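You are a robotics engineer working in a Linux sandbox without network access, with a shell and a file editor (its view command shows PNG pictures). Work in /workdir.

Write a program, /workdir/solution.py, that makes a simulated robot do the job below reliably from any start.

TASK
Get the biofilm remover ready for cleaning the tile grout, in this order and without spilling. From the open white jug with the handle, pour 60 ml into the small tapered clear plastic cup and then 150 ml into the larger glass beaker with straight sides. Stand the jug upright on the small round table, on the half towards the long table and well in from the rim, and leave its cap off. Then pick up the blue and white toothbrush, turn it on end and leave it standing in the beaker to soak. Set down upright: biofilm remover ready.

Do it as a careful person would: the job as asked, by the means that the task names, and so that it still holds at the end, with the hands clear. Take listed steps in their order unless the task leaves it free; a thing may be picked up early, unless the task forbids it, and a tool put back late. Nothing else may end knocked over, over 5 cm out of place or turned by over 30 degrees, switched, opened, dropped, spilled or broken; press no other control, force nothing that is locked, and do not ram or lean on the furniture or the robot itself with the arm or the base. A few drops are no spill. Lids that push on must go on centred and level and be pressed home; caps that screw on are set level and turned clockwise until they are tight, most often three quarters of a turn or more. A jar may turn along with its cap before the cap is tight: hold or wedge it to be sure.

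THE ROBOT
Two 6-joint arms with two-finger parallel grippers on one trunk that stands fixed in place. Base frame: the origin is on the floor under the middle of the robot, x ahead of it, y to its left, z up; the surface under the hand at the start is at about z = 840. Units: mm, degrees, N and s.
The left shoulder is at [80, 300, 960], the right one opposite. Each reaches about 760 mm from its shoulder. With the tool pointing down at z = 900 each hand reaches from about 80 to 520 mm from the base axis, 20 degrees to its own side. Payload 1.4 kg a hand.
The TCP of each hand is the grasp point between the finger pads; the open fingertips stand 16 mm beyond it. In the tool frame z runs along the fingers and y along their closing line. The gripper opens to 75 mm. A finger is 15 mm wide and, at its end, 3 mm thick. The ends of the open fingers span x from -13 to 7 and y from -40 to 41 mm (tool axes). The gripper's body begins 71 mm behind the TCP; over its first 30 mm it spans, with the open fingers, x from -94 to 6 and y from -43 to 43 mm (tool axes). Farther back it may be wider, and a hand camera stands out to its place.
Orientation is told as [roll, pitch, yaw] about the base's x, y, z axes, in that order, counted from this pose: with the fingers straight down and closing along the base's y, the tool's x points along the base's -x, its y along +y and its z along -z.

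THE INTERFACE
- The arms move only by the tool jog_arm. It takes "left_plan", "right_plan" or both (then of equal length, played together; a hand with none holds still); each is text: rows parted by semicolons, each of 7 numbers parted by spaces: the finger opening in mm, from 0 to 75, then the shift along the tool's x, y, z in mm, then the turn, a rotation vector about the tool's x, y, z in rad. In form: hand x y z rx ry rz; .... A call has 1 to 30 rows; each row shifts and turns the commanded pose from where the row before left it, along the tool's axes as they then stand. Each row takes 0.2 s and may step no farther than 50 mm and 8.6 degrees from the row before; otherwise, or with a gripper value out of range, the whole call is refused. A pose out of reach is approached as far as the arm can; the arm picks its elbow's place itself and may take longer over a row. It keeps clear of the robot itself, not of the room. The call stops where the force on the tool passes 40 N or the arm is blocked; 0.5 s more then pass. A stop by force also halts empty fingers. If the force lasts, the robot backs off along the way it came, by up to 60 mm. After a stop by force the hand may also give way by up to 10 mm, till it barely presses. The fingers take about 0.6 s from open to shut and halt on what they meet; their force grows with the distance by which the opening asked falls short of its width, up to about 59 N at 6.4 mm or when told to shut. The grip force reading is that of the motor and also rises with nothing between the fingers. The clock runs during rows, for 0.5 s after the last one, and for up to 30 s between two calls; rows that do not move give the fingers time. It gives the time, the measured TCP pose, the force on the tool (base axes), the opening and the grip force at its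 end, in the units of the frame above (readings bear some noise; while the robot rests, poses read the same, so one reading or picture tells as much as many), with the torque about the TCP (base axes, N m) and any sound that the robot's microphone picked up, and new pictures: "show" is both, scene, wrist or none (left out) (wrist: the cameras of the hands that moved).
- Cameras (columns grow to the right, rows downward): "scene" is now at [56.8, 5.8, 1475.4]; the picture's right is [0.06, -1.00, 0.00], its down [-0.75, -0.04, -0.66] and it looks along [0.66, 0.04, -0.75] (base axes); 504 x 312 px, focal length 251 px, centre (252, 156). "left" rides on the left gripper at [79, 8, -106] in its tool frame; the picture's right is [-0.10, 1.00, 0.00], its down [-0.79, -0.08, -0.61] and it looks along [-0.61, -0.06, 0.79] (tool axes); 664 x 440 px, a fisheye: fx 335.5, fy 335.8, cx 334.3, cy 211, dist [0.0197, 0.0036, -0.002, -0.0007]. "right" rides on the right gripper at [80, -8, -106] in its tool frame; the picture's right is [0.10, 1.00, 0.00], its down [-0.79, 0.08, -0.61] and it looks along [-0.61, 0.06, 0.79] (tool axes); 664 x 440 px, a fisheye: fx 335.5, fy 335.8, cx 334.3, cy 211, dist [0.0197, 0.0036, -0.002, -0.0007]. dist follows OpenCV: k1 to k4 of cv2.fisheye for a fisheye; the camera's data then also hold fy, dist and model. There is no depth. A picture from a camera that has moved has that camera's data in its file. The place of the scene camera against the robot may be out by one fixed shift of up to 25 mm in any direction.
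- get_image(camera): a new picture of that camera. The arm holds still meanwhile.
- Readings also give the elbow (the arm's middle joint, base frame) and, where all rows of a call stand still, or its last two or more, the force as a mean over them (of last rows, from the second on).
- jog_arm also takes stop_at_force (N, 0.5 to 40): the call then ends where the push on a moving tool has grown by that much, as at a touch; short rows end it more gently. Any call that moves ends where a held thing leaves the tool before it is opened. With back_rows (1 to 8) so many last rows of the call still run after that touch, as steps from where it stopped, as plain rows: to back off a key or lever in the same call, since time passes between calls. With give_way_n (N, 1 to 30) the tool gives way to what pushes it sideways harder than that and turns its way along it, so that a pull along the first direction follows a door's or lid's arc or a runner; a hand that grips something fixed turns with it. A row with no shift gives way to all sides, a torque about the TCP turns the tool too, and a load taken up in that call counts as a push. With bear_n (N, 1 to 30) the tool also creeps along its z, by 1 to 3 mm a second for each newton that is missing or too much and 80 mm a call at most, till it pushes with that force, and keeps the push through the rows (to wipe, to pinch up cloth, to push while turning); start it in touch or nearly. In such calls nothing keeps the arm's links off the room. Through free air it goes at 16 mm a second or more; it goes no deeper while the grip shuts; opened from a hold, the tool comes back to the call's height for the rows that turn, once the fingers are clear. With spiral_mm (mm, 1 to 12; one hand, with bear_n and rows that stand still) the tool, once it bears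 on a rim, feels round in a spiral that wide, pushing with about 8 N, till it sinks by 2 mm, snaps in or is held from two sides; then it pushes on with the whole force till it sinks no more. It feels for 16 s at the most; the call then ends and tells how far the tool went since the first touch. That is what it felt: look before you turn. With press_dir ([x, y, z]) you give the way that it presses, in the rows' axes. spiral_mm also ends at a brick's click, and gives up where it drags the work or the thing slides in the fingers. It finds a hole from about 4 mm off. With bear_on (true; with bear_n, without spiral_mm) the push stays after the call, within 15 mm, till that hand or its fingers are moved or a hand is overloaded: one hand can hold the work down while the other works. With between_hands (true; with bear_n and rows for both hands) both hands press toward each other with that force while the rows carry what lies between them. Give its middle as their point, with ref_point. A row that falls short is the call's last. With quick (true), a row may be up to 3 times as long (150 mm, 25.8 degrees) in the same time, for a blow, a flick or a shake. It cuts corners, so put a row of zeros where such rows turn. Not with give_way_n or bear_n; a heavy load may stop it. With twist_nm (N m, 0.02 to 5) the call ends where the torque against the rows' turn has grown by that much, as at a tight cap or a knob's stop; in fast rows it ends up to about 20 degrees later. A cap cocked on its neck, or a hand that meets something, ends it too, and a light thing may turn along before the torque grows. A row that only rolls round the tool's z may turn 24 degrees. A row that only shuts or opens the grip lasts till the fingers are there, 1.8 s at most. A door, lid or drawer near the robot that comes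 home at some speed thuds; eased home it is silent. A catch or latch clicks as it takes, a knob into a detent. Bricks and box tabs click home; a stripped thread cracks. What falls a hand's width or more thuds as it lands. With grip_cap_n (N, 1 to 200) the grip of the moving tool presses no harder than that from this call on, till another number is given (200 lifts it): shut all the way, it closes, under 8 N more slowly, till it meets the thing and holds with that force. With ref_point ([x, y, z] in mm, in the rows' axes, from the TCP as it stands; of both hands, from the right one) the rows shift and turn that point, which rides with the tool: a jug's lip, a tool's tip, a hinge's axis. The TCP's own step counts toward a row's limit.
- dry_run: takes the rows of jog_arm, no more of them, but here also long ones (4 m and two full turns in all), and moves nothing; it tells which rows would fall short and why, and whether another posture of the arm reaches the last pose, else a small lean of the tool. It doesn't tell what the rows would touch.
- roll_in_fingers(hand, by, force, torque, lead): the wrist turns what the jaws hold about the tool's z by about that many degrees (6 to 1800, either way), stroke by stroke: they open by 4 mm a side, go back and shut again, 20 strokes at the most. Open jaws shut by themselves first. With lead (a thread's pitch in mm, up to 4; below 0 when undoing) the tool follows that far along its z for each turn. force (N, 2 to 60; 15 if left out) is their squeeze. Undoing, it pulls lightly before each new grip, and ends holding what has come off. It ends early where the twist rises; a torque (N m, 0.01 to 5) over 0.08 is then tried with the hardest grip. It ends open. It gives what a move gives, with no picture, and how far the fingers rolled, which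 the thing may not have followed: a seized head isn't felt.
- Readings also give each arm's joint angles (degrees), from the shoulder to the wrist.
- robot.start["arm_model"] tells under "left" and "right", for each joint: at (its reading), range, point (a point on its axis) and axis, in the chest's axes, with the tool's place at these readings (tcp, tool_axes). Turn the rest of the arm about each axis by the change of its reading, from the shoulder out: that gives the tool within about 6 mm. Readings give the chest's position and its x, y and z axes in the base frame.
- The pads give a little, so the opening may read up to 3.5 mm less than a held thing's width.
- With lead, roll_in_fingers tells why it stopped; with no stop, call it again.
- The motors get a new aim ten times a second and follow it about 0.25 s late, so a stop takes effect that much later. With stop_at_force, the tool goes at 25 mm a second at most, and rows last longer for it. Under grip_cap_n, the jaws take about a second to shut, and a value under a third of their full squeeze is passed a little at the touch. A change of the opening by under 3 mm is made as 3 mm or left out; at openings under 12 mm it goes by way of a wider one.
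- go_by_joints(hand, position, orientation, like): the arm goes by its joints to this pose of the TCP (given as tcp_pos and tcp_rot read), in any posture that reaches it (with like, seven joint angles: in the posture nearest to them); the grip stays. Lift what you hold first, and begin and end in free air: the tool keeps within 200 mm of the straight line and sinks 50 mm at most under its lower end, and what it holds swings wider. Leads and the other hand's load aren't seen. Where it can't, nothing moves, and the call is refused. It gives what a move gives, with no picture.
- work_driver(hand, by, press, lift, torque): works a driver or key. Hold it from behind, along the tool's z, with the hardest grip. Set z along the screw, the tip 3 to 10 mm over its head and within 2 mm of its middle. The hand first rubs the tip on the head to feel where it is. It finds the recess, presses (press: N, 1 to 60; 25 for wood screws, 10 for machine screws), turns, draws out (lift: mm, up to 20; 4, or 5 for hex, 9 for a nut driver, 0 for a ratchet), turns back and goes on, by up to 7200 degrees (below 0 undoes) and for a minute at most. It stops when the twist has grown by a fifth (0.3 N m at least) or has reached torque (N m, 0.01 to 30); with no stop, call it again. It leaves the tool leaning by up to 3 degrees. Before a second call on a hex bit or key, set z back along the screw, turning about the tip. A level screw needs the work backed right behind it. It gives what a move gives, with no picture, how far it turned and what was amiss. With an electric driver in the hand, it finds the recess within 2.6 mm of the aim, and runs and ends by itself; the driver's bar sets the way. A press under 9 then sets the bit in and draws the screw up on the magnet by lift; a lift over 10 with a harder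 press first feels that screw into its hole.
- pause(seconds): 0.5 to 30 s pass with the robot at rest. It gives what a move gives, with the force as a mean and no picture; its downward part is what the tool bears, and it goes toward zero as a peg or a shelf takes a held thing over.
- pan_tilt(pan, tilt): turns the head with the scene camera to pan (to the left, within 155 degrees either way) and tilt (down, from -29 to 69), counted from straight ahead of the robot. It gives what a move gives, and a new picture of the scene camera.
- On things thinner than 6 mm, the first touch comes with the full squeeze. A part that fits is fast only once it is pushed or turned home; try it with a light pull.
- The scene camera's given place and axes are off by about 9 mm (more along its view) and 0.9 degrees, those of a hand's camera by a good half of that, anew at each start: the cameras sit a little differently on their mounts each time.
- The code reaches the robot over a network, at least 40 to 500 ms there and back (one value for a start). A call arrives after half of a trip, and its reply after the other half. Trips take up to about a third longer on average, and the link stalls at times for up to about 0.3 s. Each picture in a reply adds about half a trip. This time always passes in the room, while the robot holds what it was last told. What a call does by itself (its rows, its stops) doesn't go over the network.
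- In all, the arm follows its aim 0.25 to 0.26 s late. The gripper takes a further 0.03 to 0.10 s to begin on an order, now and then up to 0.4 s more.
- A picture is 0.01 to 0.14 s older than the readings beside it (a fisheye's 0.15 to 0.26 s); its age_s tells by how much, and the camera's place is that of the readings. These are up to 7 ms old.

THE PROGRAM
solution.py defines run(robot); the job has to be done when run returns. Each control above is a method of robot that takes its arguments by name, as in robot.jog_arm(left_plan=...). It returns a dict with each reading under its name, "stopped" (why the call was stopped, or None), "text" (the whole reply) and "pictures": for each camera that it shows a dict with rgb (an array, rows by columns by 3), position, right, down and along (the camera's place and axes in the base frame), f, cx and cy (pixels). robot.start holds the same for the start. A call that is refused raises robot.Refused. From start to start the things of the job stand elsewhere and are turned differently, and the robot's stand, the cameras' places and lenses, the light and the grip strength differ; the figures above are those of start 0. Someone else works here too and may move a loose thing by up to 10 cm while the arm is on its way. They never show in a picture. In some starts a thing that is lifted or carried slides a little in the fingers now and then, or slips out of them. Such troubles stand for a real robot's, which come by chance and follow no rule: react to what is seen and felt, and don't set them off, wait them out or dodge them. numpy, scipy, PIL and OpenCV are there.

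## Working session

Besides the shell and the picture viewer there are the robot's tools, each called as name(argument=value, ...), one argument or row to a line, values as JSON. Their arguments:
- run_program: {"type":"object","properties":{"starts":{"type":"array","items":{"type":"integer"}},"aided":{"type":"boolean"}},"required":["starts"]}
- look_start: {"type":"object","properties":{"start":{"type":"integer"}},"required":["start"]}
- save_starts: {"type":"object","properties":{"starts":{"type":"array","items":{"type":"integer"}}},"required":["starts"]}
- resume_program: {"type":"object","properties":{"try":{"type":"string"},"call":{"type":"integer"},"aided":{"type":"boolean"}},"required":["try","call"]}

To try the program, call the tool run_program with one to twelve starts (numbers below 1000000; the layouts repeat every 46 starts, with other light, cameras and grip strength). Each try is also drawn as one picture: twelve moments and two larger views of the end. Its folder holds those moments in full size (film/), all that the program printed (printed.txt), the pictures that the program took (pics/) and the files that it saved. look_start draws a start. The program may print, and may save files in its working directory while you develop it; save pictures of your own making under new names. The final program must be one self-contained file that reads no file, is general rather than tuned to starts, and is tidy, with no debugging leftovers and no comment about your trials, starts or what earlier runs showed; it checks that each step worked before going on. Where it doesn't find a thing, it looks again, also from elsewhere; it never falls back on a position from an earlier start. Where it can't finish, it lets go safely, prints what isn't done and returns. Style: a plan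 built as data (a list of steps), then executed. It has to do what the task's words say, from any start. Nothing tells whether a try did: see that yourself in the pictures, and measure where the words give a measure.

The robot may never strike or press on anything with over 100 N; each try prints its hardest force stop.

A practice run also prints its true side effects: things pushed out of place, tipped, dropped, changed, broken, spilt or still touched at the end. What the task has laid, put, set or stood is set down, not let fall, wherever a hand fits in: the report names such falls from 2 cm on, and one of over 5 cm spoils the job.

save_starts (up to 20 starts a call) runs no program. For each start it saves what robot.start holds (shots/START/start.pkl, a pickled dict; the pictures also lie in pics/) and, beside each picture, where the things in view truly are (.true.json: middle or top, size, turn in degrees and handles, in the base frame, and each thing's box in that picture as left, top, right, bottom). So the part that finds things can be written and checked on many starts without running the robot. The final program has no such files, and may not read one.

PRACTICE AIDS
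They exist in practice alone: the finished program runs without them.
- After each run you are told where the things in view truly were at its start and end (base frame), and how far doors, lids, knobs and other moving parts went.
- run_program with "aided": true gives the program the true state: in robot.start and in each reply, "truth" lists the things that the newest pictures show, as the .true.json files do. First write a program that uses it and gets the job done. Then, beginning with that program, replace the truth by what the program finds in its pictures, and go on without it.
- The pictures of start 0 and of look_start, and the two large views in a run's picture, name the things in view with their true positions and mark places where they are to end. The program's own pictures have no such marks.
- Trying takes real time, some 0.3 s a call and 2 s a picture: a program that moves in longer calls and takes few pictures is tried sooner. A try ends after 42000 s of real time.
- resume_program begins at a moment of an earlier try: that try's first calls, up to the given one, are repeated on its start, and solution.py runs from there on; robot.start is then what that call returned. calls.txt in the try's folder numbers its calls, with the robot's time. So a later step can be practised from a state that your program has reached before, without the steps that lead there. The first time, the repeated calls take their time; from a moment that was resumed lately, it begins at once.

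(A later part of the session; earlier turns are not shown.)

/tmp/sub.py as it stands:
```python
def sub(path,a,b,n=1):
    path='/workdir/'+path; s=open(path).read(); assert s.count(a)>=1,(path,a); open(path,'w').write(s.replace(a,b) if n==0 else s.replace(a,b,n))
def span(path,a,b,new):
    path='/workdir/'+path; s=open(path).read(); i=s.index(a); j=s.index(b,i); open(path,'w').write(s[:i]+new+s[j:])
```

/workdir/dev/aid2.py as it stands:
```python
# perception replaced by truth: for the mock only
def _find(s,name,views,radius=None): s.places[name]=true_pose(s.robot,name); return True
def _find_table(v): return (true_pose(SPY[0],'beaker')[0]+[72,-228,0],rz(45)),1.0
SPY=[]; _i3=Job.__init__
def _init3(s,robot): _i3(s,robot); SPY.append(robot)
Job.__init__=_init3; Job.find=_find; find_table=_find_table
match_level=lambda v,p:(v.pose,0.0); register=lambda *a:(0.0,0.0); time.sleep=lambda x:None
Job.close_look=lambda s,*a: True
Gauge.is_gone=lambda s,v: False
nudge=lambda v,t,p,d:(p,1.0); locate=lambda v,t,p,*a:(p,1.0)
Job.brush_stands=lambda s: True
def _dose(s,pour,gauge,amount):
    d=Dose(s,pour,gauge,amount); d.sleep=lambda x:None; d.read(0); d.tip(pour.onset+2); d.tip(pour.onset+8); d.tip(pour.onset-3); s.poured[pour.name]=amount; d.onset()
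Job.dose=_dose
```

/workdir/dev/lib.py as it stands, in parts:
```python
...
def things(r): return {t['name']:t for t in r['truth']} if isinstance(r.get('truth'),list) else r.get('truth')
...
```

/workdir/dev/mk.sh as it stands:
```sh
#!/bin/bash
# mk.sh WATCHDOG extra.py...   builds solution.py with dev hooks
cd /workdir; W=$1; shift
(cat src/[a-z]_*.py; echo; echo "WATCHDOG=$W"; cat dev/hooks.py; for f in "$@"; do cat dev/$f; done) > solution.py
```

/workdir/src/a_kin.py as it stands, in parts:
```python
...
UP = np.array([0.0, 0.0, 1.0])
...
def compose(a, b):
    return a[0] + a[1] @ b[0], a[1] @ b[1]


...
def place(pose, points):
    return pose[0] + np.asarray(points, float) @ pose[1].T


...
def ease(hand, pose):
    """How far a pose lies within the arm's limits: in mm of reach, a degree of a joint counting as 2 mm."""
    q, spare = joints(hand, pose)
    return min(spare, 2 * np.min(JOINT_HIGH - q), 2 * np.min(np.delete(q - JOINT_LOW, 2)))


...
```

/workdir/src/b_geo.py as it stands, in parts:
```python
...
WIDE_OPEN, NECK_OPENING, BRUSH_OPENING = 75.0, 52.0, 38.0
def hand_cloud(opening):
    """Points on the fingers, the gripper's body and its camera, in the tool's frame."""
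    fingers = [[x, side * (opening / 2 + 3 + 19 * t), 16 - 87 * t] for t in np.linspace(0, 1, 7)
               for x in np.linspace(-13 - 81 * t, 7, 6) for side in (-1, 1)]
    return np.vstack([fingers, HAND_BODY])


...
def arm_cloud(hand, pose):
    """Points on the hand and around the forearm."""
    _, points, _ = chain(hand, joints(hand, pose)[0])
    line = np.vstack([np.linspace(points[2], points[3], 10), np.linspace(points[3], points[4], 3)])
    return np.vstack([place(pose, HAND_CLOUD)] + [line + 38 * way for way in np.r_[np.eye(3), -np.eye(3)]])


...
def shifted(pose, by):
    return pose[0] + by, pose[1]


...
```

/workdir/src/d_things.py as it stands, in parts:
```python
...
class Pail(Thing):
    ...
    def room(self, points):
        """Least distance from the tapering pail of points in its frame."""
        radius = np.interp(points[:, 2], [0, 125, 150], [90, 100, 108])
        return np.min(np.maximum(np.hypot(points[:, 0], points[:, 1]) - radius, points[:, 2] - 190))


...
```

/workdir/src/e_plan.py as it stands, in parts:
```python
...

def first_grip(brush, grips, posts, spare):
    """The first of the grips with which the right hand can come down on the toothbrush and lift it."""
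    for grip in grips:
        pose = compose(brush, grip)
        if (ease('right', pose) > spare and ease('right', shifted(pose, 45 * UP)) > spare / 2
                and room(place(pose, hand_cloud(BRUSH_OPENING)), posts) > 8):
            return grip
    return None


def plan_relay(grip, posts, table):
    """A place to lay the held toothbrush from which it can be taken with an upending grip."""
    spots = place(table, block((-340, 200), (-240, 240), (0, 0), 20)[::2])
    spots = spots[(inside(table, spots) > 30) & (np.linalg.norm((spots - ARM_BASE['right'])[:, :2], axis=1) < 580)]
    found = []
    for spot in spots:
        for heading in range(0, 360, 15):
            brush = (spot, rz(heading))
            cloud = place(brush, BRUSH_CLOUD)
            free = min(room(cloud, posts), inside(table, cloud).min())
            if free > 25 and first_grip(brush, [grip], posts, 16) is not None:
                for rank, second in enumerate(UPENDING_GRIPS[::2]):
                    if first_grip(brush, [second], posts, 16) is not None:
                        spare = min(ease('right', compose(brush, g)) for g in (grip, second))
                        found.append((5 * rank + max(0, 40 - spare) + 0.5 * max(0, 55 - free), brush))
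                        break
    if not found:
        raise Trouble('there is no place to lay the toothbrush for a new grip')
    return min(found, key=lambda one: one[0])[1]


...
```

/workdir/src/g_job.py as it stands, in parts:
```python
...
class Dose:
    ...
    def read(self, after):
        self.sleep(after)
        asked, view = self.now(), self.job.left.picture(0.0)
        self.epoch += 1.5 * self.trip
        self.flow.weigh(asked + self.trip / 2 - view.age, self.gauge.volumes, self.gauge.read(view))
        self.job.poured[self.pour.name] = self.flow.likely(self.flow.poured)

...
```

```bash
cd /workdir; cp -r src bak/src_ctx13a; cat > /tmp/e1.py <<'E'
exec(open('/tmp/sub.py').read())
span('src/e_plan.py','def first_grip(','def plan_relay(','''def elbow_room(pose, posts):
    """The right arm's distance from the tall things."""
    return room(arm_cloud('right', pose), [post for post in posts if post[3] > 150])


def first_grip(brush, grips, posts, spare):
    """The first of the grips with which the right hand can come down on the toothbrush and lift it, with most room."""
    able = []
    for grip in grips:
        pose = compose(brush, grip)
        if (ease('right', pose) > spare and ease('right', shifted(pose, 45 * UP)) > spare / 2
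                and room(place(pose, hand_cloud(BRUSH_OPENING)), posts) > 8):
            able.append((min(25.0, elbow_room(pose, posts)), grip))
    return max(able, key=lambda one: one[0])[1] if able else None


''')
sub('src/e_plan.py','''                        spare = min(ease('right', compose(brush, g)) for g in (grip, second))
                        found.append((5 * rank + max(0, 40 - spare) + 0.5 * max(0, 55 - free), brush))
''','''                        poses = [compose(brush, g) for g in (grip, second)]
                        spare = min(ease('right', pose) for pose in poses)
                        wide = min(elbow_room(pose, posts) for pose in poses)
                        found.append((5 * rank + max(0, 40 - spare) + 0.5 * max(0, 55 - free) + 0.5 * max(0, 70 - wide), brush))
''')
E
cat /tmp/sub.py; python3 /tmp/e1.py; grep -n "def first_grip" -B6 -A14 src/e_plan.py | head -50; cat dev/gd.py | head -40
```

```text
def sub(path,a,b,n=1):
    path='/workdir/'+path; s=open(path).read(); assert s.count(a)>=1,(path,a); open(path,'w').write(s.replace(a,b) if n==0 else s.replace(a,b,n))
def span(path,a,b,new):
    path='/workdir/'+path; s=open(path).read(); i=s.index(a); j=s.index(b,i); open(path,'w').write(s[:i]+new+s[j:])
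331-
332-def elbow_room(pose, posts):
333-    """The right arm's distance from the tall things."""
334-    return room(arm_cloud('right', pose), [post for post in posts if post[3] > 150])
335-
336-
337:def first_grip(brush, grips, posts, spare):
338-    """The first of the grips with which the right hand can come down on the toothbrush and lift it, with most room."""
339-    able = []
340-    for grip in grips:
341-        pose = compose(brush, grip)
342-        if (ease('right', pose) > spare and ease('right', shifted(pose, 45 * UP)) > spare / 2
343-                and room(place(pose, hand_cloud(BRUSH_OPENING)), posts) > 8):
344-            able.append((min(25.0, elbow_room(pose, posts)), grip))
345-    return max(able, key=lambda one: one[0])[1] if able else None
346-
347-
348-def plan_relay(grip, posts, table):
349-    """A place to lay the held toothbrush from which it can be taken with an upending grip."""
350-    spots = place(table, block((-340, 200), (-240, 240), (0, 0), 20)[::2])
351-    spots = spots[(inside(table, spots) > 30) & (np.linalg.norm((spots - ARM_BASE['right'])[:, :2], axis=1) < 580)]
exec(open('/workdir/dev/rec.py').read())
def doses(d):
    """(name, gauge, zero views, [(rec, view)]) for each dose of a run"""
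    R=REC(d); out=[]; zs=[]
    for r in R:
        if 'pic' not in r: continue
        if r['stack'][-2]=='__init__':
            if len(zs)==3: zs=[]
            zs.append(RV(d,r['n'],R)[0])
            if len(zs)==3: out.append(dict(run=d,zero=zs,reads=[],places=r['places']))
        elif 'dose' in r: out[-1]['reads'].append((r,RV(d,r['n'],R)[0])); out[-1]['name']=r['dose']['name']
    for o in out:
        if 'name' in o:
            o['pose']=o['places'][o['name']]; o['vessel']=THINGS[o['name']]
    return [o for o in out if 'name' in o]
def vcrop(o,v,size=200,marks=False,gain=1.0):
    ves=o['vessel']; c=v.project(place(o['pose'],[0,0,ves.height*.55])); h=int(np.linalg.norm(v.project(place(o['pose'],[0,0,ves.height]))-v.project(o['pose'][0]))*.85)
    im=np.clip(v.rgb[:,:,::-1]*gain,0,255).astype(np.uint8); sc=size/(2*h)
    M=np.array([[-sc,0,size*.4+sc*c[0]],[0,-sc,size/2+sc*c[1]]]); im=cv2.warpAffine(im,M,(int(size*.8),size),flags=cv2.INTER_CUBIC)
    if marks:
        for ml in ((30,60,90) if o['name']=='cup' else (50,100,150,200)):
            z=np.interp(ml,ves.volume(np.arange(90.)),np.arange(90.))
            for p in v.project(place(o['pose'],ring(ves.inner(z),z,count=24))): cv2.circle(im,tuple((M@np.r_[p,1]).round().astype(int)),1,(0,255,255) if ml in(60,150) else (255,255,0),-1)
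    return im
def old_doses(d):
    R=REC(d); out=[]
    for name in ('cup','beaker'):
        L=[r for r in R if 'pic' in r and r['pic'].endswith('left.png') and r.get('tag') and r['tag'][0]==name and r['tag'][1] not in(42,'after')]
        if len(L)<4: continue
        v0,r=RV(d,L[0]['n'],R); pose,sc=locate(v0,THINGS[name],r['places'][name],np.array([0,0,40.]),10,1.5)
        if sc>.25: out.append(dict(run=d,name=name,zero=[v0],pose=pose,vessel=THINGS[name],reads=[(r,RV(d,r['n'],R)[0]) for r in L[1:]]))
    return out
def all_doses():
    p='/tmp/doses.pkl'
    runs=[os.path.basename(x) for x in sorted(glob.glob('/workdir/runs/0*')) if os.path.basename(x)[:3]=='024' or os.path.basename(x)[:3]>='026']
    for d in runs:
        for o in (old_doses(d) if d<'025' else doses(d)): yield o
```

```bash
cd /workdir; cat dev/t_dose.py | head -30; cat dev/log1.py dev/dry.py dev/hooks.py | cut -c1-220
```

```text
exec(open('/workdir/dev/env.py').read()); exec(open('/workdir/src/g_job.py').read())
import types
class T:
    def sleep(s,x): W.adv(x)
    def process_time(s): return W.cpu
time=T()
class World:
    def __init__(s,rng,name,amount):
        s.rng=rng; s.t=0; s.cpu=0; s.trip=rng.uniform(.04,.5); s.on=70+rng.normal(0,2.5); s.k=.00114*np.exp(rng.normal(0,.3)); s.m=30*np.exp(rng.normal(0,.12)); s.p=rng.uniform(1.6,2.2)
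        s.V=0; s.knots=[(0,60.)]; s.hist=[(0,0)]; s.lag=rng.uniform(.1,.5); s.weak=0; s.awake=0; s.peak=0; s.ves=THINGS[name]; s.bias=rng.normal(0,.7); s.n=0
        s.poured={name:0.}; s.late=0; s.right=s.left=s; s.time=0; s.tilt=60.; s.log=[]
    def adv(s,dt):
        for _ in range(int(round(dt/.02))):
            s.t+=.02; E=max(0,s.m*(np.interp(s.t-s.lag,*zip(*s.knots))-s.on)-s.V); q=s.k*1e4*(E/100)**s.p; s.V+=q*.02; s.hist.append((s.t,s.V)); s.weak+=q*.02*(q<8); s.peak=max(s.peak,q)
    def half(s,k=1): s.adv(k*s.trip/2*(1+s.rng.exponential(.25))+(s.rng.random()<.03)*.3)
    def work(s,x): s.cpu+=x; s.adv(x)
    def wait(s,x): s.half(); s.adv(x); s.time=round(s.t,1); s.half()
    def bring(s,tilt):
        s.work(.02); s.half(); tilt+=s.rng.normal(0,.4); s.knots+=[(s.t+.2,s.tilt),(s.t+.5,tilt)]; s.tilt=tilt; s.adv(.7); s.time=round(s.t,1); s.half(); s.log.append('%.1f:%.1f'%(s.t,tilt-s.on))
    def stance(s,side): return s
    def picture(s):
        s.half(); v=types.SimpleNamespace(age=.2,V=np.interp(s.t-.2,*zip(*s.hist))); s.half(2); s.work(.06); s.n+=1; return v
    def zero(s,v): pass
    def read(s,v,before):
        z=np.arange(0,s.ves.height-8,.5); vol=s.ves.volume(z); h=np.interp(v.V,vol,z)+s.bias+s.rng.normal(0,1.2)
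        peak=np.exp(-.5*((z-h)/.8)**2)*(v.V>3)*(s.rng.random()>.15)
        return vol,Gauge.weigh(peak,vol,v.V>1)
for name,amount in(('cup',60),('beaker',150)):
    out=[]
    for i in range(int(sys.argv[1])):
# logging of perception against the truth (where aided)
_J=[]; _i4=Job.__init__
def _init4(s,robot): _i4(s,robot); _J.append(s)
Job.__init__=_init4
def _name(t): return ([k for k,v in THINGS.items() if v is t]+['held brush'])[0]
def _err(name,pose):
    try: t=true_pose(_J[0].robot,name)
    except Exception: return ''
    return 'err %s %s'%((pose[0]-t[0])[:2],'' if THINGS[name].round else '%.0f'%wrap(heading_of(pose)-heading_of(t)))
def _wrap(name,say,owner=None):
    f=getattr(owner,name) if owner else globals()[name]
    def g(*a,**k):
        t=time.process_time(); r=f(*a,**k)
        try: print('      .',name,say(r,*a,**k),'cpu %.1f'%(time.process_time()-t))
        except Exception as e: print('      .',name,'log failed',repr(e))
        return r
    setattr(owner,name,g) if owner else globals().__setitem__(name,g)
_wrap('find_table',lambda r,v:'%s %.0f %.2f'%(r[0][0],heading_of(r[0]),r[1]))
_vi=View.__init__
def _vi2(s,p): _vi(s,p); s.reported=s.pose
View.__init__=_vi2
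_wrap('register',lambda r,v,t,d:'%.2f %.2f turn %s shift %s'%(*r,turn_of(v.pose[1]@v.reported[1].T),v.pose[0]-v.reported[0]))
_wrap('misses',lambda r,s,v,n,l:'%s %s'%(n,'## MISSED' if r else False),Job)
_wrap('nudge',lambda r,v,t,p,d:'glimpse %.2f'%r[1] if isinstance(t,Glimpse) else '%s %.2f moved %s %s'%(_name(t),r[1],(r[0][0]-p[0])[:2],_err(_name(t),r[0])))
_wrap('search',lambda r,v,t,*a:'%s %.2f %s'%(_name(t),r[1],_err(_name(t),r[0])))
_wrap('locate',lambda r,v,t,p,*a:'%s %.2f moved %s turn %s'%(_name(t),r[1],place(r[0],a[0])-place(p,a[0]),'' if t.round else turn_of(r[0][1]@p[1].T)))
_wrap('fuse',lambda r,s,d:'%s from %s'%(r,[x[0] for x in s]))
_wrap('find',lambda r,s,n,*a:'%s %s %s'%(n,r,_err(n,s.places[n]) if r else ''),Job)
_wrap('close_look',lambda r,s,*a:'%s offset %s'%(r,s.right.offset),Job)
_wrap('brush_stands',lambda r,s:r,Job)
def _lip(r,s,pour,*a):
    if not s.robot.truth: return '## LIP %s'%r
    t=true_jug(s.robot,s.load.pose[1]); b=s.load.pose; l=lip_on_jug(pour.side); v=true_pose(s.robot,pour.name)[0]
    return '## LIP %s true lip-vessel %s believed-true %s tilt %.1f true %.1f turn err %s'%(pour.name,place(t,l)-v,place(b,l)-s.places[pour.name][0]-place(t,l)+v,s.stance(pour.side).tilt,math.degrees(math.acos(t[1][2,2])
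_wrap('sight_lip',_lip,Job)
_wrap('prepare',lambda r,s,n:'## PLAN %s side %d heading %.0f lip z %.0f onset %.1f grip %s'%(n,r[0].side,r[0].heading,r[0].lip[2]-TABLE,r[0].onset,s.load.grip[0]),Job)
_att=Job.attempt
def _att2(s,step,args): print('##',step.__name__,args); return _att(s,step,args)
Job.attempt=_att2
_ti=Trouble.__init__
def _ti2(s,*a): _ti(s,*a); print('## TROUBLE',*a)
Trouble.__init__=_ti2
def _di(s,*a): print('## DROPPED')
Dropped.__init__=_di
_wrap('see_load',lambda r,s,*a:'%s grip %s pivot %s'%(r,s.load.grip[0],turn_of(s.load.grip[1]@aim(0,0).T)),Job)
def _gone(r,s,v): return '%s %.3f'%(r,np.percentile((s.redness(v,s.foot)-s.stood).mean(0),75))+' ## GONE'*bool(r)
_wrap('is_gone',_gone,Gauge)
def _watch(r,s,name,busy,*a):
    e=compose(s.left.pose,(CAMERA_ON_TOOL['left'],np.eye(3)))[0]-s.places[name][0]; s.tag=(name,'watch'); s.gauges=getattr(s,'gauges',[])+[r]
    return '## WATCH %s az %.0f dist %.0f high %.0f'%(name,bearing(e),np.hypot(*e[:2]),e[2])
_wrap('watch',_watch,Job)
def _read(r,s,after):
    f=s.flow; vol,fit=s.gauge.volumes,s.gauge.last; s.job.tag=(s.pour.name,f.tilt)
    _REC[-1].update(dose=dict(name=s.pour.name,when=f.time,tilts=list(f.tilts),trip=s.trip,poured=s.job.poured[s.pour.name],onset=s.pour.onset,m=s.pour.ml_a_degree,side=s.pour.side,vol=vol,fit=fit))
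    return '## READ t %.2f tilt %.1f best %.0f (%.2f) poured %.1f [%.0f %.0f] stream %.1f onset %.1f k %.2f'%(f.time,f.tilt,vol[fit.argmax()],fit.max(),f.likely(f.poured),f.likely(f.poured,.1),f.likely(f.poured,.9),f.lik
_gr=Gauge.read
def _gr2(s,*a): s.last=_gr(s,*a); return s.last
Gauge.read=_gr2
_wrap('read',_read,Dose)
def _tip(r,s,tilt):
    j=s.job; out='## TIP %.1f got %.1f trip %.2f'%(tilt,s.flow.tilt,s.trip)
    if j.robot.truth:
        t=true_jug(j.robot,j.load.pose[1]); d=place(t,lip_on_jug(s.pour.side))-true_pose(j.robot,s.pour.name)[0]
        out+=' true %.1f lip ahead/aside/z %s'%(math.degrees(math.acos(t[1][2,2])),d@rz(s.pour.heading+s.pour.side))
    return out
_wrap('tip',_tip,Dose)
# no pouring: tilts are kept at 50 degrees or less
Job.dose=lambda s,pour,gauge,amount: s.poured.update({pour.name:amount})
_br=Job.bring
def _br2(s,stance):
    if stance.tilt>50: stance=s._pour.at(50.0)
    _br(s,stance)
Job.bring=_br2
_pr=Job.prepare
def _pr2(s,name): r=_pr(s,name); s._pour=r[0]; return r
Job.prepare=_pr2


# ======================= development hooks (never in the final program)
import os, sys, time, pickle, threading, traceback
_wd=threading.Timer(WATCHDOG,lambda: os._exit(3)); _wd.daemon=True; _wd.start()
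_T0=time.time(); _LOG=open('log.txt','w'); _REC=[]
np.set_printoptions(precision=1,suppress=True,linewidth=200)
def print(*a):
    _LOG.write(' '.join(str(x) for x in a)+' @%d\n'%(time.time()-_T0)); _LOG.flush()
TRUE=dict(pail=None,jug='biofilm remover jug',beaker='lab beaker',cup='dosing cup',brush='toothbrush',cap='jug cap')
class Spy:
    def __init__(s,robot):
        s._r=robot; s.start=robot.start; s.Refused=robot.Refused; s.n=0; s.truth={}; s.seen={}; s.eat(robot.start); s.job=None; pickle.dump(robot.start,open('start.pkl','wb'))
    def eat(s,r):
        for t in r.get('truth') or []: s.truth[t['name']]=t; s.seen[t['name']]=s.n
    def __getattr__(s,name):
        f=getattr(s._r,name)
        def call(**k):
            s.n+=1
            assert s.n<1500
            try: r=f(**k)
            except s.Refused as e:
                _REC.append(dict(n=s.n,call=name,args=k,refused=str(e),stack=[])); print('%3d REFUSED'%s.n,name,e,k if name!='jog_arm' else ''); raise
            s.eat(r); s.last=r
            st=[x.name for x in traceback.extract_stack()[:-1] if x.name not in('<module>','call','run','_run')][-5:]
            rec={kk:v for kk,v in r.items() if kk not in('pictures','text')}; rec.update(n=s.n,call=name,args=k,stack=st,real=time.time()-_T0)
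            j=s.job
            if j is not None: rec.update(places=dict(j.places),table=j.table,fix={a.hand:(a.offset,a.twist) for a in(j.left,j.right)},grip=j.load and j.load.grip,brush_grip=j.brush_grip,tag=getattr(j,'tag',None))
            _REC.append(rec)
            if s.n%4==0: s.dump()
            h=k.get('hand') or k.get('camera') or ('left' if 'left_plan' in k else 'right'); h=h if h!='scene' else 'right'
            if 'time_s' not in r: print('%3d %s %s'%(s.n,name,k),'/'.join(st[-4:])); return r
            print('%3d t=%.1f %s %s'%(s.n,r['time_s'],name,h),'/'.join(st[-3:]),r[h+'_tcp_pos'],'w',r[h+'_width'],'F',r[h+'_force'],('STOPPED '+str(r['stopped'])) if r.get('stopped') else '')
            return r
        return call
    def dump(s): pickle.dump(_REC,open('rec.pkl','wb'))
def true_pose(spy,name):
    if name=='pail': return on_table(np.array(spy.truth['pail handle']['pivot'])),rz(0)
    t=spy.truth[TRUE[name]]
    return on_table(t['centre']),rz(t['yaw']+180*(name=='jug'))
def true_jug(spy,R0):
    t=spy.truth[TRUE['jug']]; c=np.array(t['centre']); hv=np.array(t['handles'][0])-c
    def res(w):
        R=turn(w)@R0
        return np.r_[R@[-28.5,0,84]-hv,1.5*wrap(bearing(-R[:,0])-t['yaw']),1.5*(math.degrees(math.acos(min(1,R[2,2])))-t['tilt'])]
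    R=turn(least_squares(res,np.zeros(3)+1e-2).x)@R0
    return c-R@[0,0,98],R
_init=Job.__init__
def _init2(s,robot): _init(s,robot); robot.job=s
Job.__init__=_init2
_move=Load.move
def _move2(s,jug,borne=1.0):
    try: return _move(s,jug,borne)
    finally:
        p=s.pose; print('      load err',p[0]-jug[0],turn_of(p[1]@jug[1].T),'dq',joints('right',s.arm.read)[0]-joints('right',s.arm.as_read(compose(jug,s.grip)))[0],'borne',borne)
Load.move=_move2
_run=run
def run(robot):
    spy=Spy(robot)
    try: _run(spy)
    except BaseException: print('## EXC',traceback.format_exc())
    finally: spy.dump(); print('## END')
```

```bash
cd /workdir; dev/mk.sh 3000 aid2.py log1.py; (timeout 1200 python3 dev/mock2.py $(seq 0 2 45) > /tmp/ma.txt 2>&1 &) ; (timeout 1200 python3 dev/mock2.py $(seq 1 2 45) > /tmp/mb.txt 2>&1 &); sleep 2; cat src/d_x_gauge.py
```

```text
# ---------------------------------------------------------------- watching a vessel fill

class Gauge:
    """Watches a vessel from a resting camera. Against the red table, liquid looks greyer than the empty vessel.

    The far wall loses a share of its redness, and a little besides, where it is seen through the liquid's surface;
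    likewise where it is seen through the liquid's side. DOUBT is for these four and for a change all over.
    """
    DOUBT, PATCHES = np.array([0.1, 0.01, 0.22, 0.03, 0.015]), 40

    def __init__(self, view, vessel, pose):
        self.vessel, self.pose, self.eye = vessel, pose, place(invert(pose), view.pose[0])
        near = np.array([towards(bearing(self.eye) + aside) for aside in np.linspace(-70, 70, 41)])
        high = np.arange(3.0, 25.0)[:, None, None]
        self.foot = place(pose, vessel.inner(high) * near + high * UP)
        self.floor = place(pose, np.vstack([ring(k / 10 * vessel.inner(0), vessel.floor, count=4 * k) for k in range(1, 9)]))
        self.stood = self.redness(view, self.foot)

    @staticmethod
    def redness(view, points):
        light = np.log(lookup(view.field('smooth'), view.project(points)) + 4)
        return light[..., 0] - light[..., 1:].mean(-1)

    def is_gone(self, view):
        """Whether the bare table shows where the vessel stood."""
        return np.percentile((self.redness(view, self.foot) - self.stood).mean(0), 75) > 0.12

    def zero(self, views, before, most):
        """Takes in pictures of the vessel while it holds `before` ml, to read up to `most` ml afterwards."""
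        vessel, self.before = self.vessel, before
        levels = np.arange(vessel.floor, vessel.height, 0.5)
        levels = levels[vessel.volume(levels) < most]
        self.volumes, high = vessel.volume(levels), np.arange(vessel.floor + 3, levels[-1] + 4, 0.75)[:, None, None]
        asides = np.degrees(np.arcsin(np.linspace(-0.85, 0.85, 35)))
        wall = vessel.inner(high) * np.array([towards(bearing(self.eye) + 180 + aside) for aside in asides]) + high * UP
        back = (self.eye - wall) / np.linalg.norm((self.eye - wall)[..., :2], axis=-1, keepdims=True)
        entry = wall[..., 2] - 2 * np.sum((wall * back)[..., :2], axis=-1) * back[..., 2]
        self.wall = place(self.pose, wall)
        self.empty, self.dry = (np.mean([self.redness(view, part) for view in views], 0) for part in (self.wall, self.floor))
        wet, deep = (np.clip((levels[:, None] - z.ravel()) / 3 + 0.5, 0, 1) for z in (wall[..., 2], entry))
        fresh, red = 1 - wet[np.searchsorted(self.volumes, before)], blur(self.empty, 1.0).ravel()
        terms = [zone * fresh * shade for zone in (wet - deep, deep) for shade in (red, 1.0)] + [np.ones_like(wet)]
        self.terms = np.stack(terms, 1).astype(np.float32)
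        self.gram = self.terms @ self.terms.transpose(0, 2, 1) / red.size

    def read(self, view):
        """How well each of the gauge's volumes suits a picture."""
        loss = np.maximum(median_filter(self.empty - self.redness(view, self.wall), (1, 7)), -0.03).ravel()
        floor, scatter = self.redness(view, self.floor).mean(), 0.04 ** 2
        grey = min(floor, 0.04)
        usual = np.array([0.88, -0.88 * grey, 0.6, 0.01 - 0.6 * grey, 0.0])
        for _ in range(2):
            hold = scatter / self.PATCHES / self.DOUBT ** 2
            moments = self.terms @ loss / loss.size + hold * usual
            shares = np.linalg.solve(self.gram + np.diag(hold), moments[..., None])[..., 0]
            misfit = np.mean(loss ** 2) + hold @ usual ** 2 - np.sum(shares * moments, axis=1)
            scatter = misfit.min() + 0.012 ** 2
        fit = np.exp(-self.PATCHES / 2 * (misfit - misfit.min()) / scatter)
        fit = 0.01 + gaussian_filter1d(fit, 2.0) + 0.5 * gaussian_filter1d(fit, 10.0)
        if self.before:
            return fit
        chance = 0.98 - 0.96 * np.exp(-self.volumes / 1.5)
        wet = self.dry.mean() - floor - np.median(loss[-len(loss) // 5:]) > 0.045
        return fit * (chance if wet else 1 - chance)


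class Flow:
    """What has run into a vessel: many guesses at the tilt where the jug begins to pour and at how freely it runs.

    The stream grows about with the square of the liquid that stands above the lip.
    """
    COUNT = 5000

    def __init__(self, onset, ml_a_degree, poured, when, tilt):
        noise = np.random.default_rng(0).standard_normal((4, self.COUNT))
        self.onset, self.ml_a_degree = onset + 3.0 * noise[0], ml_a_degree * np.exp(0.12 * noise[1])
        self.freeness, self.lag = 0.00114 * np.exp(0.35 * noise[2]), 0.25 * np.exp(0.4 * noise[3])
        self.poured, self.belief = np.full(self.COUNT, poured), np.zeros(self.COUNT)
        self.time, self.tilts = when, [(when, tilt)]

    @property
    def tilt(self):
        return self.tilts[-1][1]

    def tipped(self, when, tilt):
        """Notes a move of the jug by the time at which its call ended."""
        self.tilts += [(when - 0.5, self.tilt), (when - 0.2, tilt)]

    def likely(self, values, share=0.5):
        """The value that a share of the guesses, weighed by the readings, lies below."""
        order = np.argsort(values)
        weights = np.cumsum(np.exp(self.belief[order] - self.belief.max()))
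        return float(values[order[np.searchsorted(weights, share * weights[-1])]])

    def stream(self, tilt, poured):
        return self.freeness * np.maximum(self.ml_a_degree * (tilt - self.onset) - poured, 0) ** 2

    def volumes(self, when):
        poured, span = self.poured, np.maximum(when - self.time, 0) / 16
        for step in range(16):
            tilt = np.interp(self.time + (step + 0.5) * span - self.lag, *zip(*self.tilts))
            stream = self.stream(tilt, poured)
            poured = poured + span * stream / (1 + span * np.sqrt(self.freeness * stream))
        return poured

    def forecast(self, when):
        """The volume and the last stream, were the jug tipped back at a time."""
        poured = self.volumes(when + self.lag)
        return self.likely(poured), self.likely(self.stream(self.tilt, poured))

    def tilt_for(self, stream, when):
        """The tilt that gives about so many ml a second, and by no likely guess much more than twice that."""
        poured = self.volumes(when)
        return min(self.likely(self.onset + (poured + np.sqrt(times * stream / self.freeness)) / self.ml_a_degree, share)
                   for times, share in ((1.0, 0.4), (2.0, 0.06)))

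    def weigh(self, when, volumes, fit):
        """Takes in a reading of the gauge; older ones fade."""
        self.poured, self.time = self.volumes(when), when
        self.belief = 0.85 * self.belief + np.log(np.interp(self.poured, volumes, fit))
```

```bash
sleep 560; cat /tmp/ma.txt /tmp/mb.txt | cut -c1-150
```

```text
(no output)
```

```bash
for i in $(seq 56); do pgrep -f mock2.py >/dev/null || break; sleep 10; done; cat /tmp/ma.txt /tmp/mb.txt | cut -c1-150
```

```text
0  | 19 18 17 50 75 92 101 h66 | 110 108 106 93 94 104 117 115 97 77 50 35 35 35 35 35 34 h235 OK Biof
2  | 20 19 18 38 51 60 69 80 h95 | 96 94 92 104 103 92 81 74 70 66 58 39 25 25 25 25 25 25 h234 OK Biof
4  | 20 19 18 25 25 21 8 4 21 58 105 149 176 150 105 h100 | 78 75 73 97 116 123 108 86 64 47 36 32 27 17 17 17 17 17 17 h234 OK Biof
6  | 20 19 18 38 51 60 69 80 h95 | 96 94 93 104 102 91 81 74 71 67 59 40 25 25 25 25 25 25 h234 OK Biof
8  | 42 42 42 56 69 80 88 h67 | 109 108 107 117 101 86 78 78 81 75 66 51 30 30 30 30 30 30 h235 OK Biof
10  | 19 18 18 31 41 51 62 75 88 98 h85 | 78 75 73 103 127 128 110 92 79 73 72 66 46 28 28 28 28 28 28 h235 OK Biof
12  | 19 18 18 34 46 55 64 74 84 h127 | 78 75 73 102 124 124 103 78 57 44 39 36 27 18 18 18 18 18 18 h234 OK Biof
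14  | 20 19 18 16 16 22 36 55 76 93 h111 | 80 79 77 94 104 101 91 80 72 67 63 55 38 25 25 25 25 25 25 h238 OK Biof
16  | 72 72 73 83 92 h66 | 68 67 66 73 71 73 77 71 50 33 33 33 33 33 33 h235 OK Biof
18  | 19 18 18 34 46 55 64 74 84 h127 | 78 75 73 102 124 124 103 78 57 44 39 36 27 18 18 18 18 18 18 h234 OK Biof
20  | 19 18 17 15 16 23 38 60 82 h111 | 94 92 90 114 133 142 139 127 110 93 79 68 59 46 25 25 25 25 25 25 h245 OK Biof
22  | 42 41 41 31 25 29 44 67 94 119 134 h107 | 94 92 90 117 105 91 77 68 62 57 46 25 25 25 25 25 25 h234 OK Biof
24  | 19 18 17 32 42 50 58 68 79 h71 | 78 75 73 102 125 135 121 104 90 80 74 68 61 51 37 28 28 28 28 28 28 h234 OK Biof
26  | 28 27 27 39 48 58 72 91 113 133 79 h108 | 78 75 73 100 119 98 81 69 66 66 62 50 36 27 27 27 27 27 27 h235 OK Biof
28  | 19 18 18 34 46 55 64 74 84 h127 | 78 75 73 101 123 125 104 79 58 45 39 36 27 18 18 18 18 18 18 h234 OK Biof
30  | 19 18 18 45 65 81 97 115 134 106 88 h86 | 78 75 73 93 109 97 84 75 69 66 58 40 25 25 25 25 25 25 h234 OK Biof
32  | 20 19 18 23 28 37 50 66 83 95 h117 | 80 79 77 103 123 133 133 124 110 95 83 75 66 51 27 27 27 27 27 27 h236 OK Biof
34  | 71 72 72 67 61 54 48 42 36 33 32 32 39 51 69 91 140 187 222 216 173 146 112 73 29 29 29 29 29 29 h453 OK Biof
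36  | 30 29 29 48 65 78 112 111 h66 | 110 108 106 103 89 79 75 73 73 73 71 68 61 51 36 27 27 27 27 27 27 h235 OK Biof
38  | 23 22 21 45 65 80 92 h66 | 109 108 107 122 102 81 63 51 44 39 29 21 21 21 21 21 21 h234 OK Biof
40  | 19 18 18 37 51 63 78 99 123 147 106 89 h108 | 87 84 82 104 131 121 105 87 73 63 56 46 25 25 25 25 25 25 h235 OK Biof
42  | 88 88 87 h67 | 110 107 105 125 120 97 74 57 47 42 35 20 20 20 20 20 20 h235 OK Biof
44  | 19 18 18 45 65 81 97 115 134 106 88 h86 | 78 75 73 93 109 97 84 75 69 66 58 40 25 25 25 25 25 25 h234 OK Biof
1  | 19 18 17 26 33 42 54 67 80 89 h145 | 81 79 77 104 125 120 102 86 75 69 64 53 28 28 28 28 28 28 h234 OK Biof
3  | 19 18 18 39 53 62 69 h106 | 78 75 73 101 90 77 66 60 55 49 33 20 20 20 20 20 20 h234 OK Biof
5  | 43 43 42 51 60 70 82 93 101 h71 | 80 79 77 103 97 92 92 96 97 85 64 44 32 32 32 32 32 31 h234 OK Biof
7  | 30 29 28 37 44 54 69 92 118 143 98 79 h100 | 78 75 73 93 121 115 103 90 78 72 68 64 59 53 44 32 25 25 25 25 25 25 h238 OK Biof
9  | 20 19 18 36 49 60 72 89 109 128 h111 | 94 92 90 123 108 92 79 72 68 59 40 25 25 25 25 25 25 h235 OK Biof
11  | 26 25 24 41 55 67 103 102 97 h67 | 96 94 92 112 102 90 79 74 70 66 62 58 52 45 35 22 22 22 22 22 22 h236 OK Biof
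13  | 41 40 40 58 74 85 93 h66 | 110 108 106 107 101 97 94 91 82 63 30 30 30 30 30 30 h235 OK Biof
15  | 20 19 18 16 16 22 36 55 76 93 h111 | 80 79 77 94 104 101 91 80 72 67 63 55 38 25 25 25 25 25 25 h238 OK Biof
17  | 62 62 61 h66 | 110 108 106 123 105 90 82 79 74 60 38 28 28 28 28 28 28 h234 OK Biof
19  | 19 18 18 27 35 43 54 67 82 95 h81 | 94 92 90 108 105 89 77 70 68 66 54 27 27 27 27 27 26 h234 OK Biof
21  | 46 45 45 63 78 88 h66 | 110 108 106 119 108 95 83 75 70 63 49 25 25 25 25 25 25 h239 OK Biof
23  | 43 42 42 45 48 54 64 78 h101 | 96 94 92 120 140 140 125 107 94 87 83 73 48 28 28 28 28 28 28 h235 OK Biof
25  | 25 24 23 47 67 81 91 h66 | 110 108 106 128 141 124 104 84 71 62 56 46 25 25 25 25 25 25 h235 OK Biof
27  | 34 33 32 h66 | 110 108 106 125 133 117 98 80 68 61 55 45 25 25 25 25 25 25 h234 OK Biof
29  | 19 18 18 38 52 62 70 81 h109 | 78 75 73 109 99 86 74 65 57 49 33 20 20 20 20 20 21 h235 OK Biof
31  | 19 18 17 26 34 43 54 68 82 93 h124 | 81 79 77 116 99 84 74 68 64 52 28 28 28 28 28 28 h234 OK Biof
33  | 19 18 18 38 53 64 76 90 h96 | 78 75 73 97 118 105 89 77 70 65 58 39 25 25 25 25 25 25 h234 OK Biof
35  | 33 32 31 55 72 83 89 h66 | 94 92 90 101 96 94 95 96 89 68 30 30 30 30 30 30 h234 OK Biof
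37  | 37 36 36 57 72 83 90 h66 | 96 94 92 113 127 115 102 94 89 85 74 48 29 29 29 29 29 29 h235 OK Biof
39  | 19 18 18 38 52 64 77 92 h98 | 78 75 73 94 111 98 84 74 68 65 57 39 25 25 25 25 25 25 h235 OK Biof
41  | 19 18 18 27 33 39 50 65 84 h116 | 53 51 49 84 111 121 105 87 74 68 68 62 48 32 22 22 22 22 22 22 h234 OK Biof
43  | 39 38 38 39 42 50 65 86 109 129 h101 | 81 79 77 92 106 116 100 86 79 75 66 44 27 27 27 27 27 27 h235 OK Biof
45  | 45 44 44 50 53 59 68 83 99 113 h97 | 94 92 90 109 116 104 94 89 86 80 62 29 29 29 29 29 29 h234 OK Biof
```

```bash
cd /workdir; dev/mk.sh 5000 log1.py dry.py; python3 -c "import ast;ast.parse(open('solution.py').read())"
```

```text
(no output)
```

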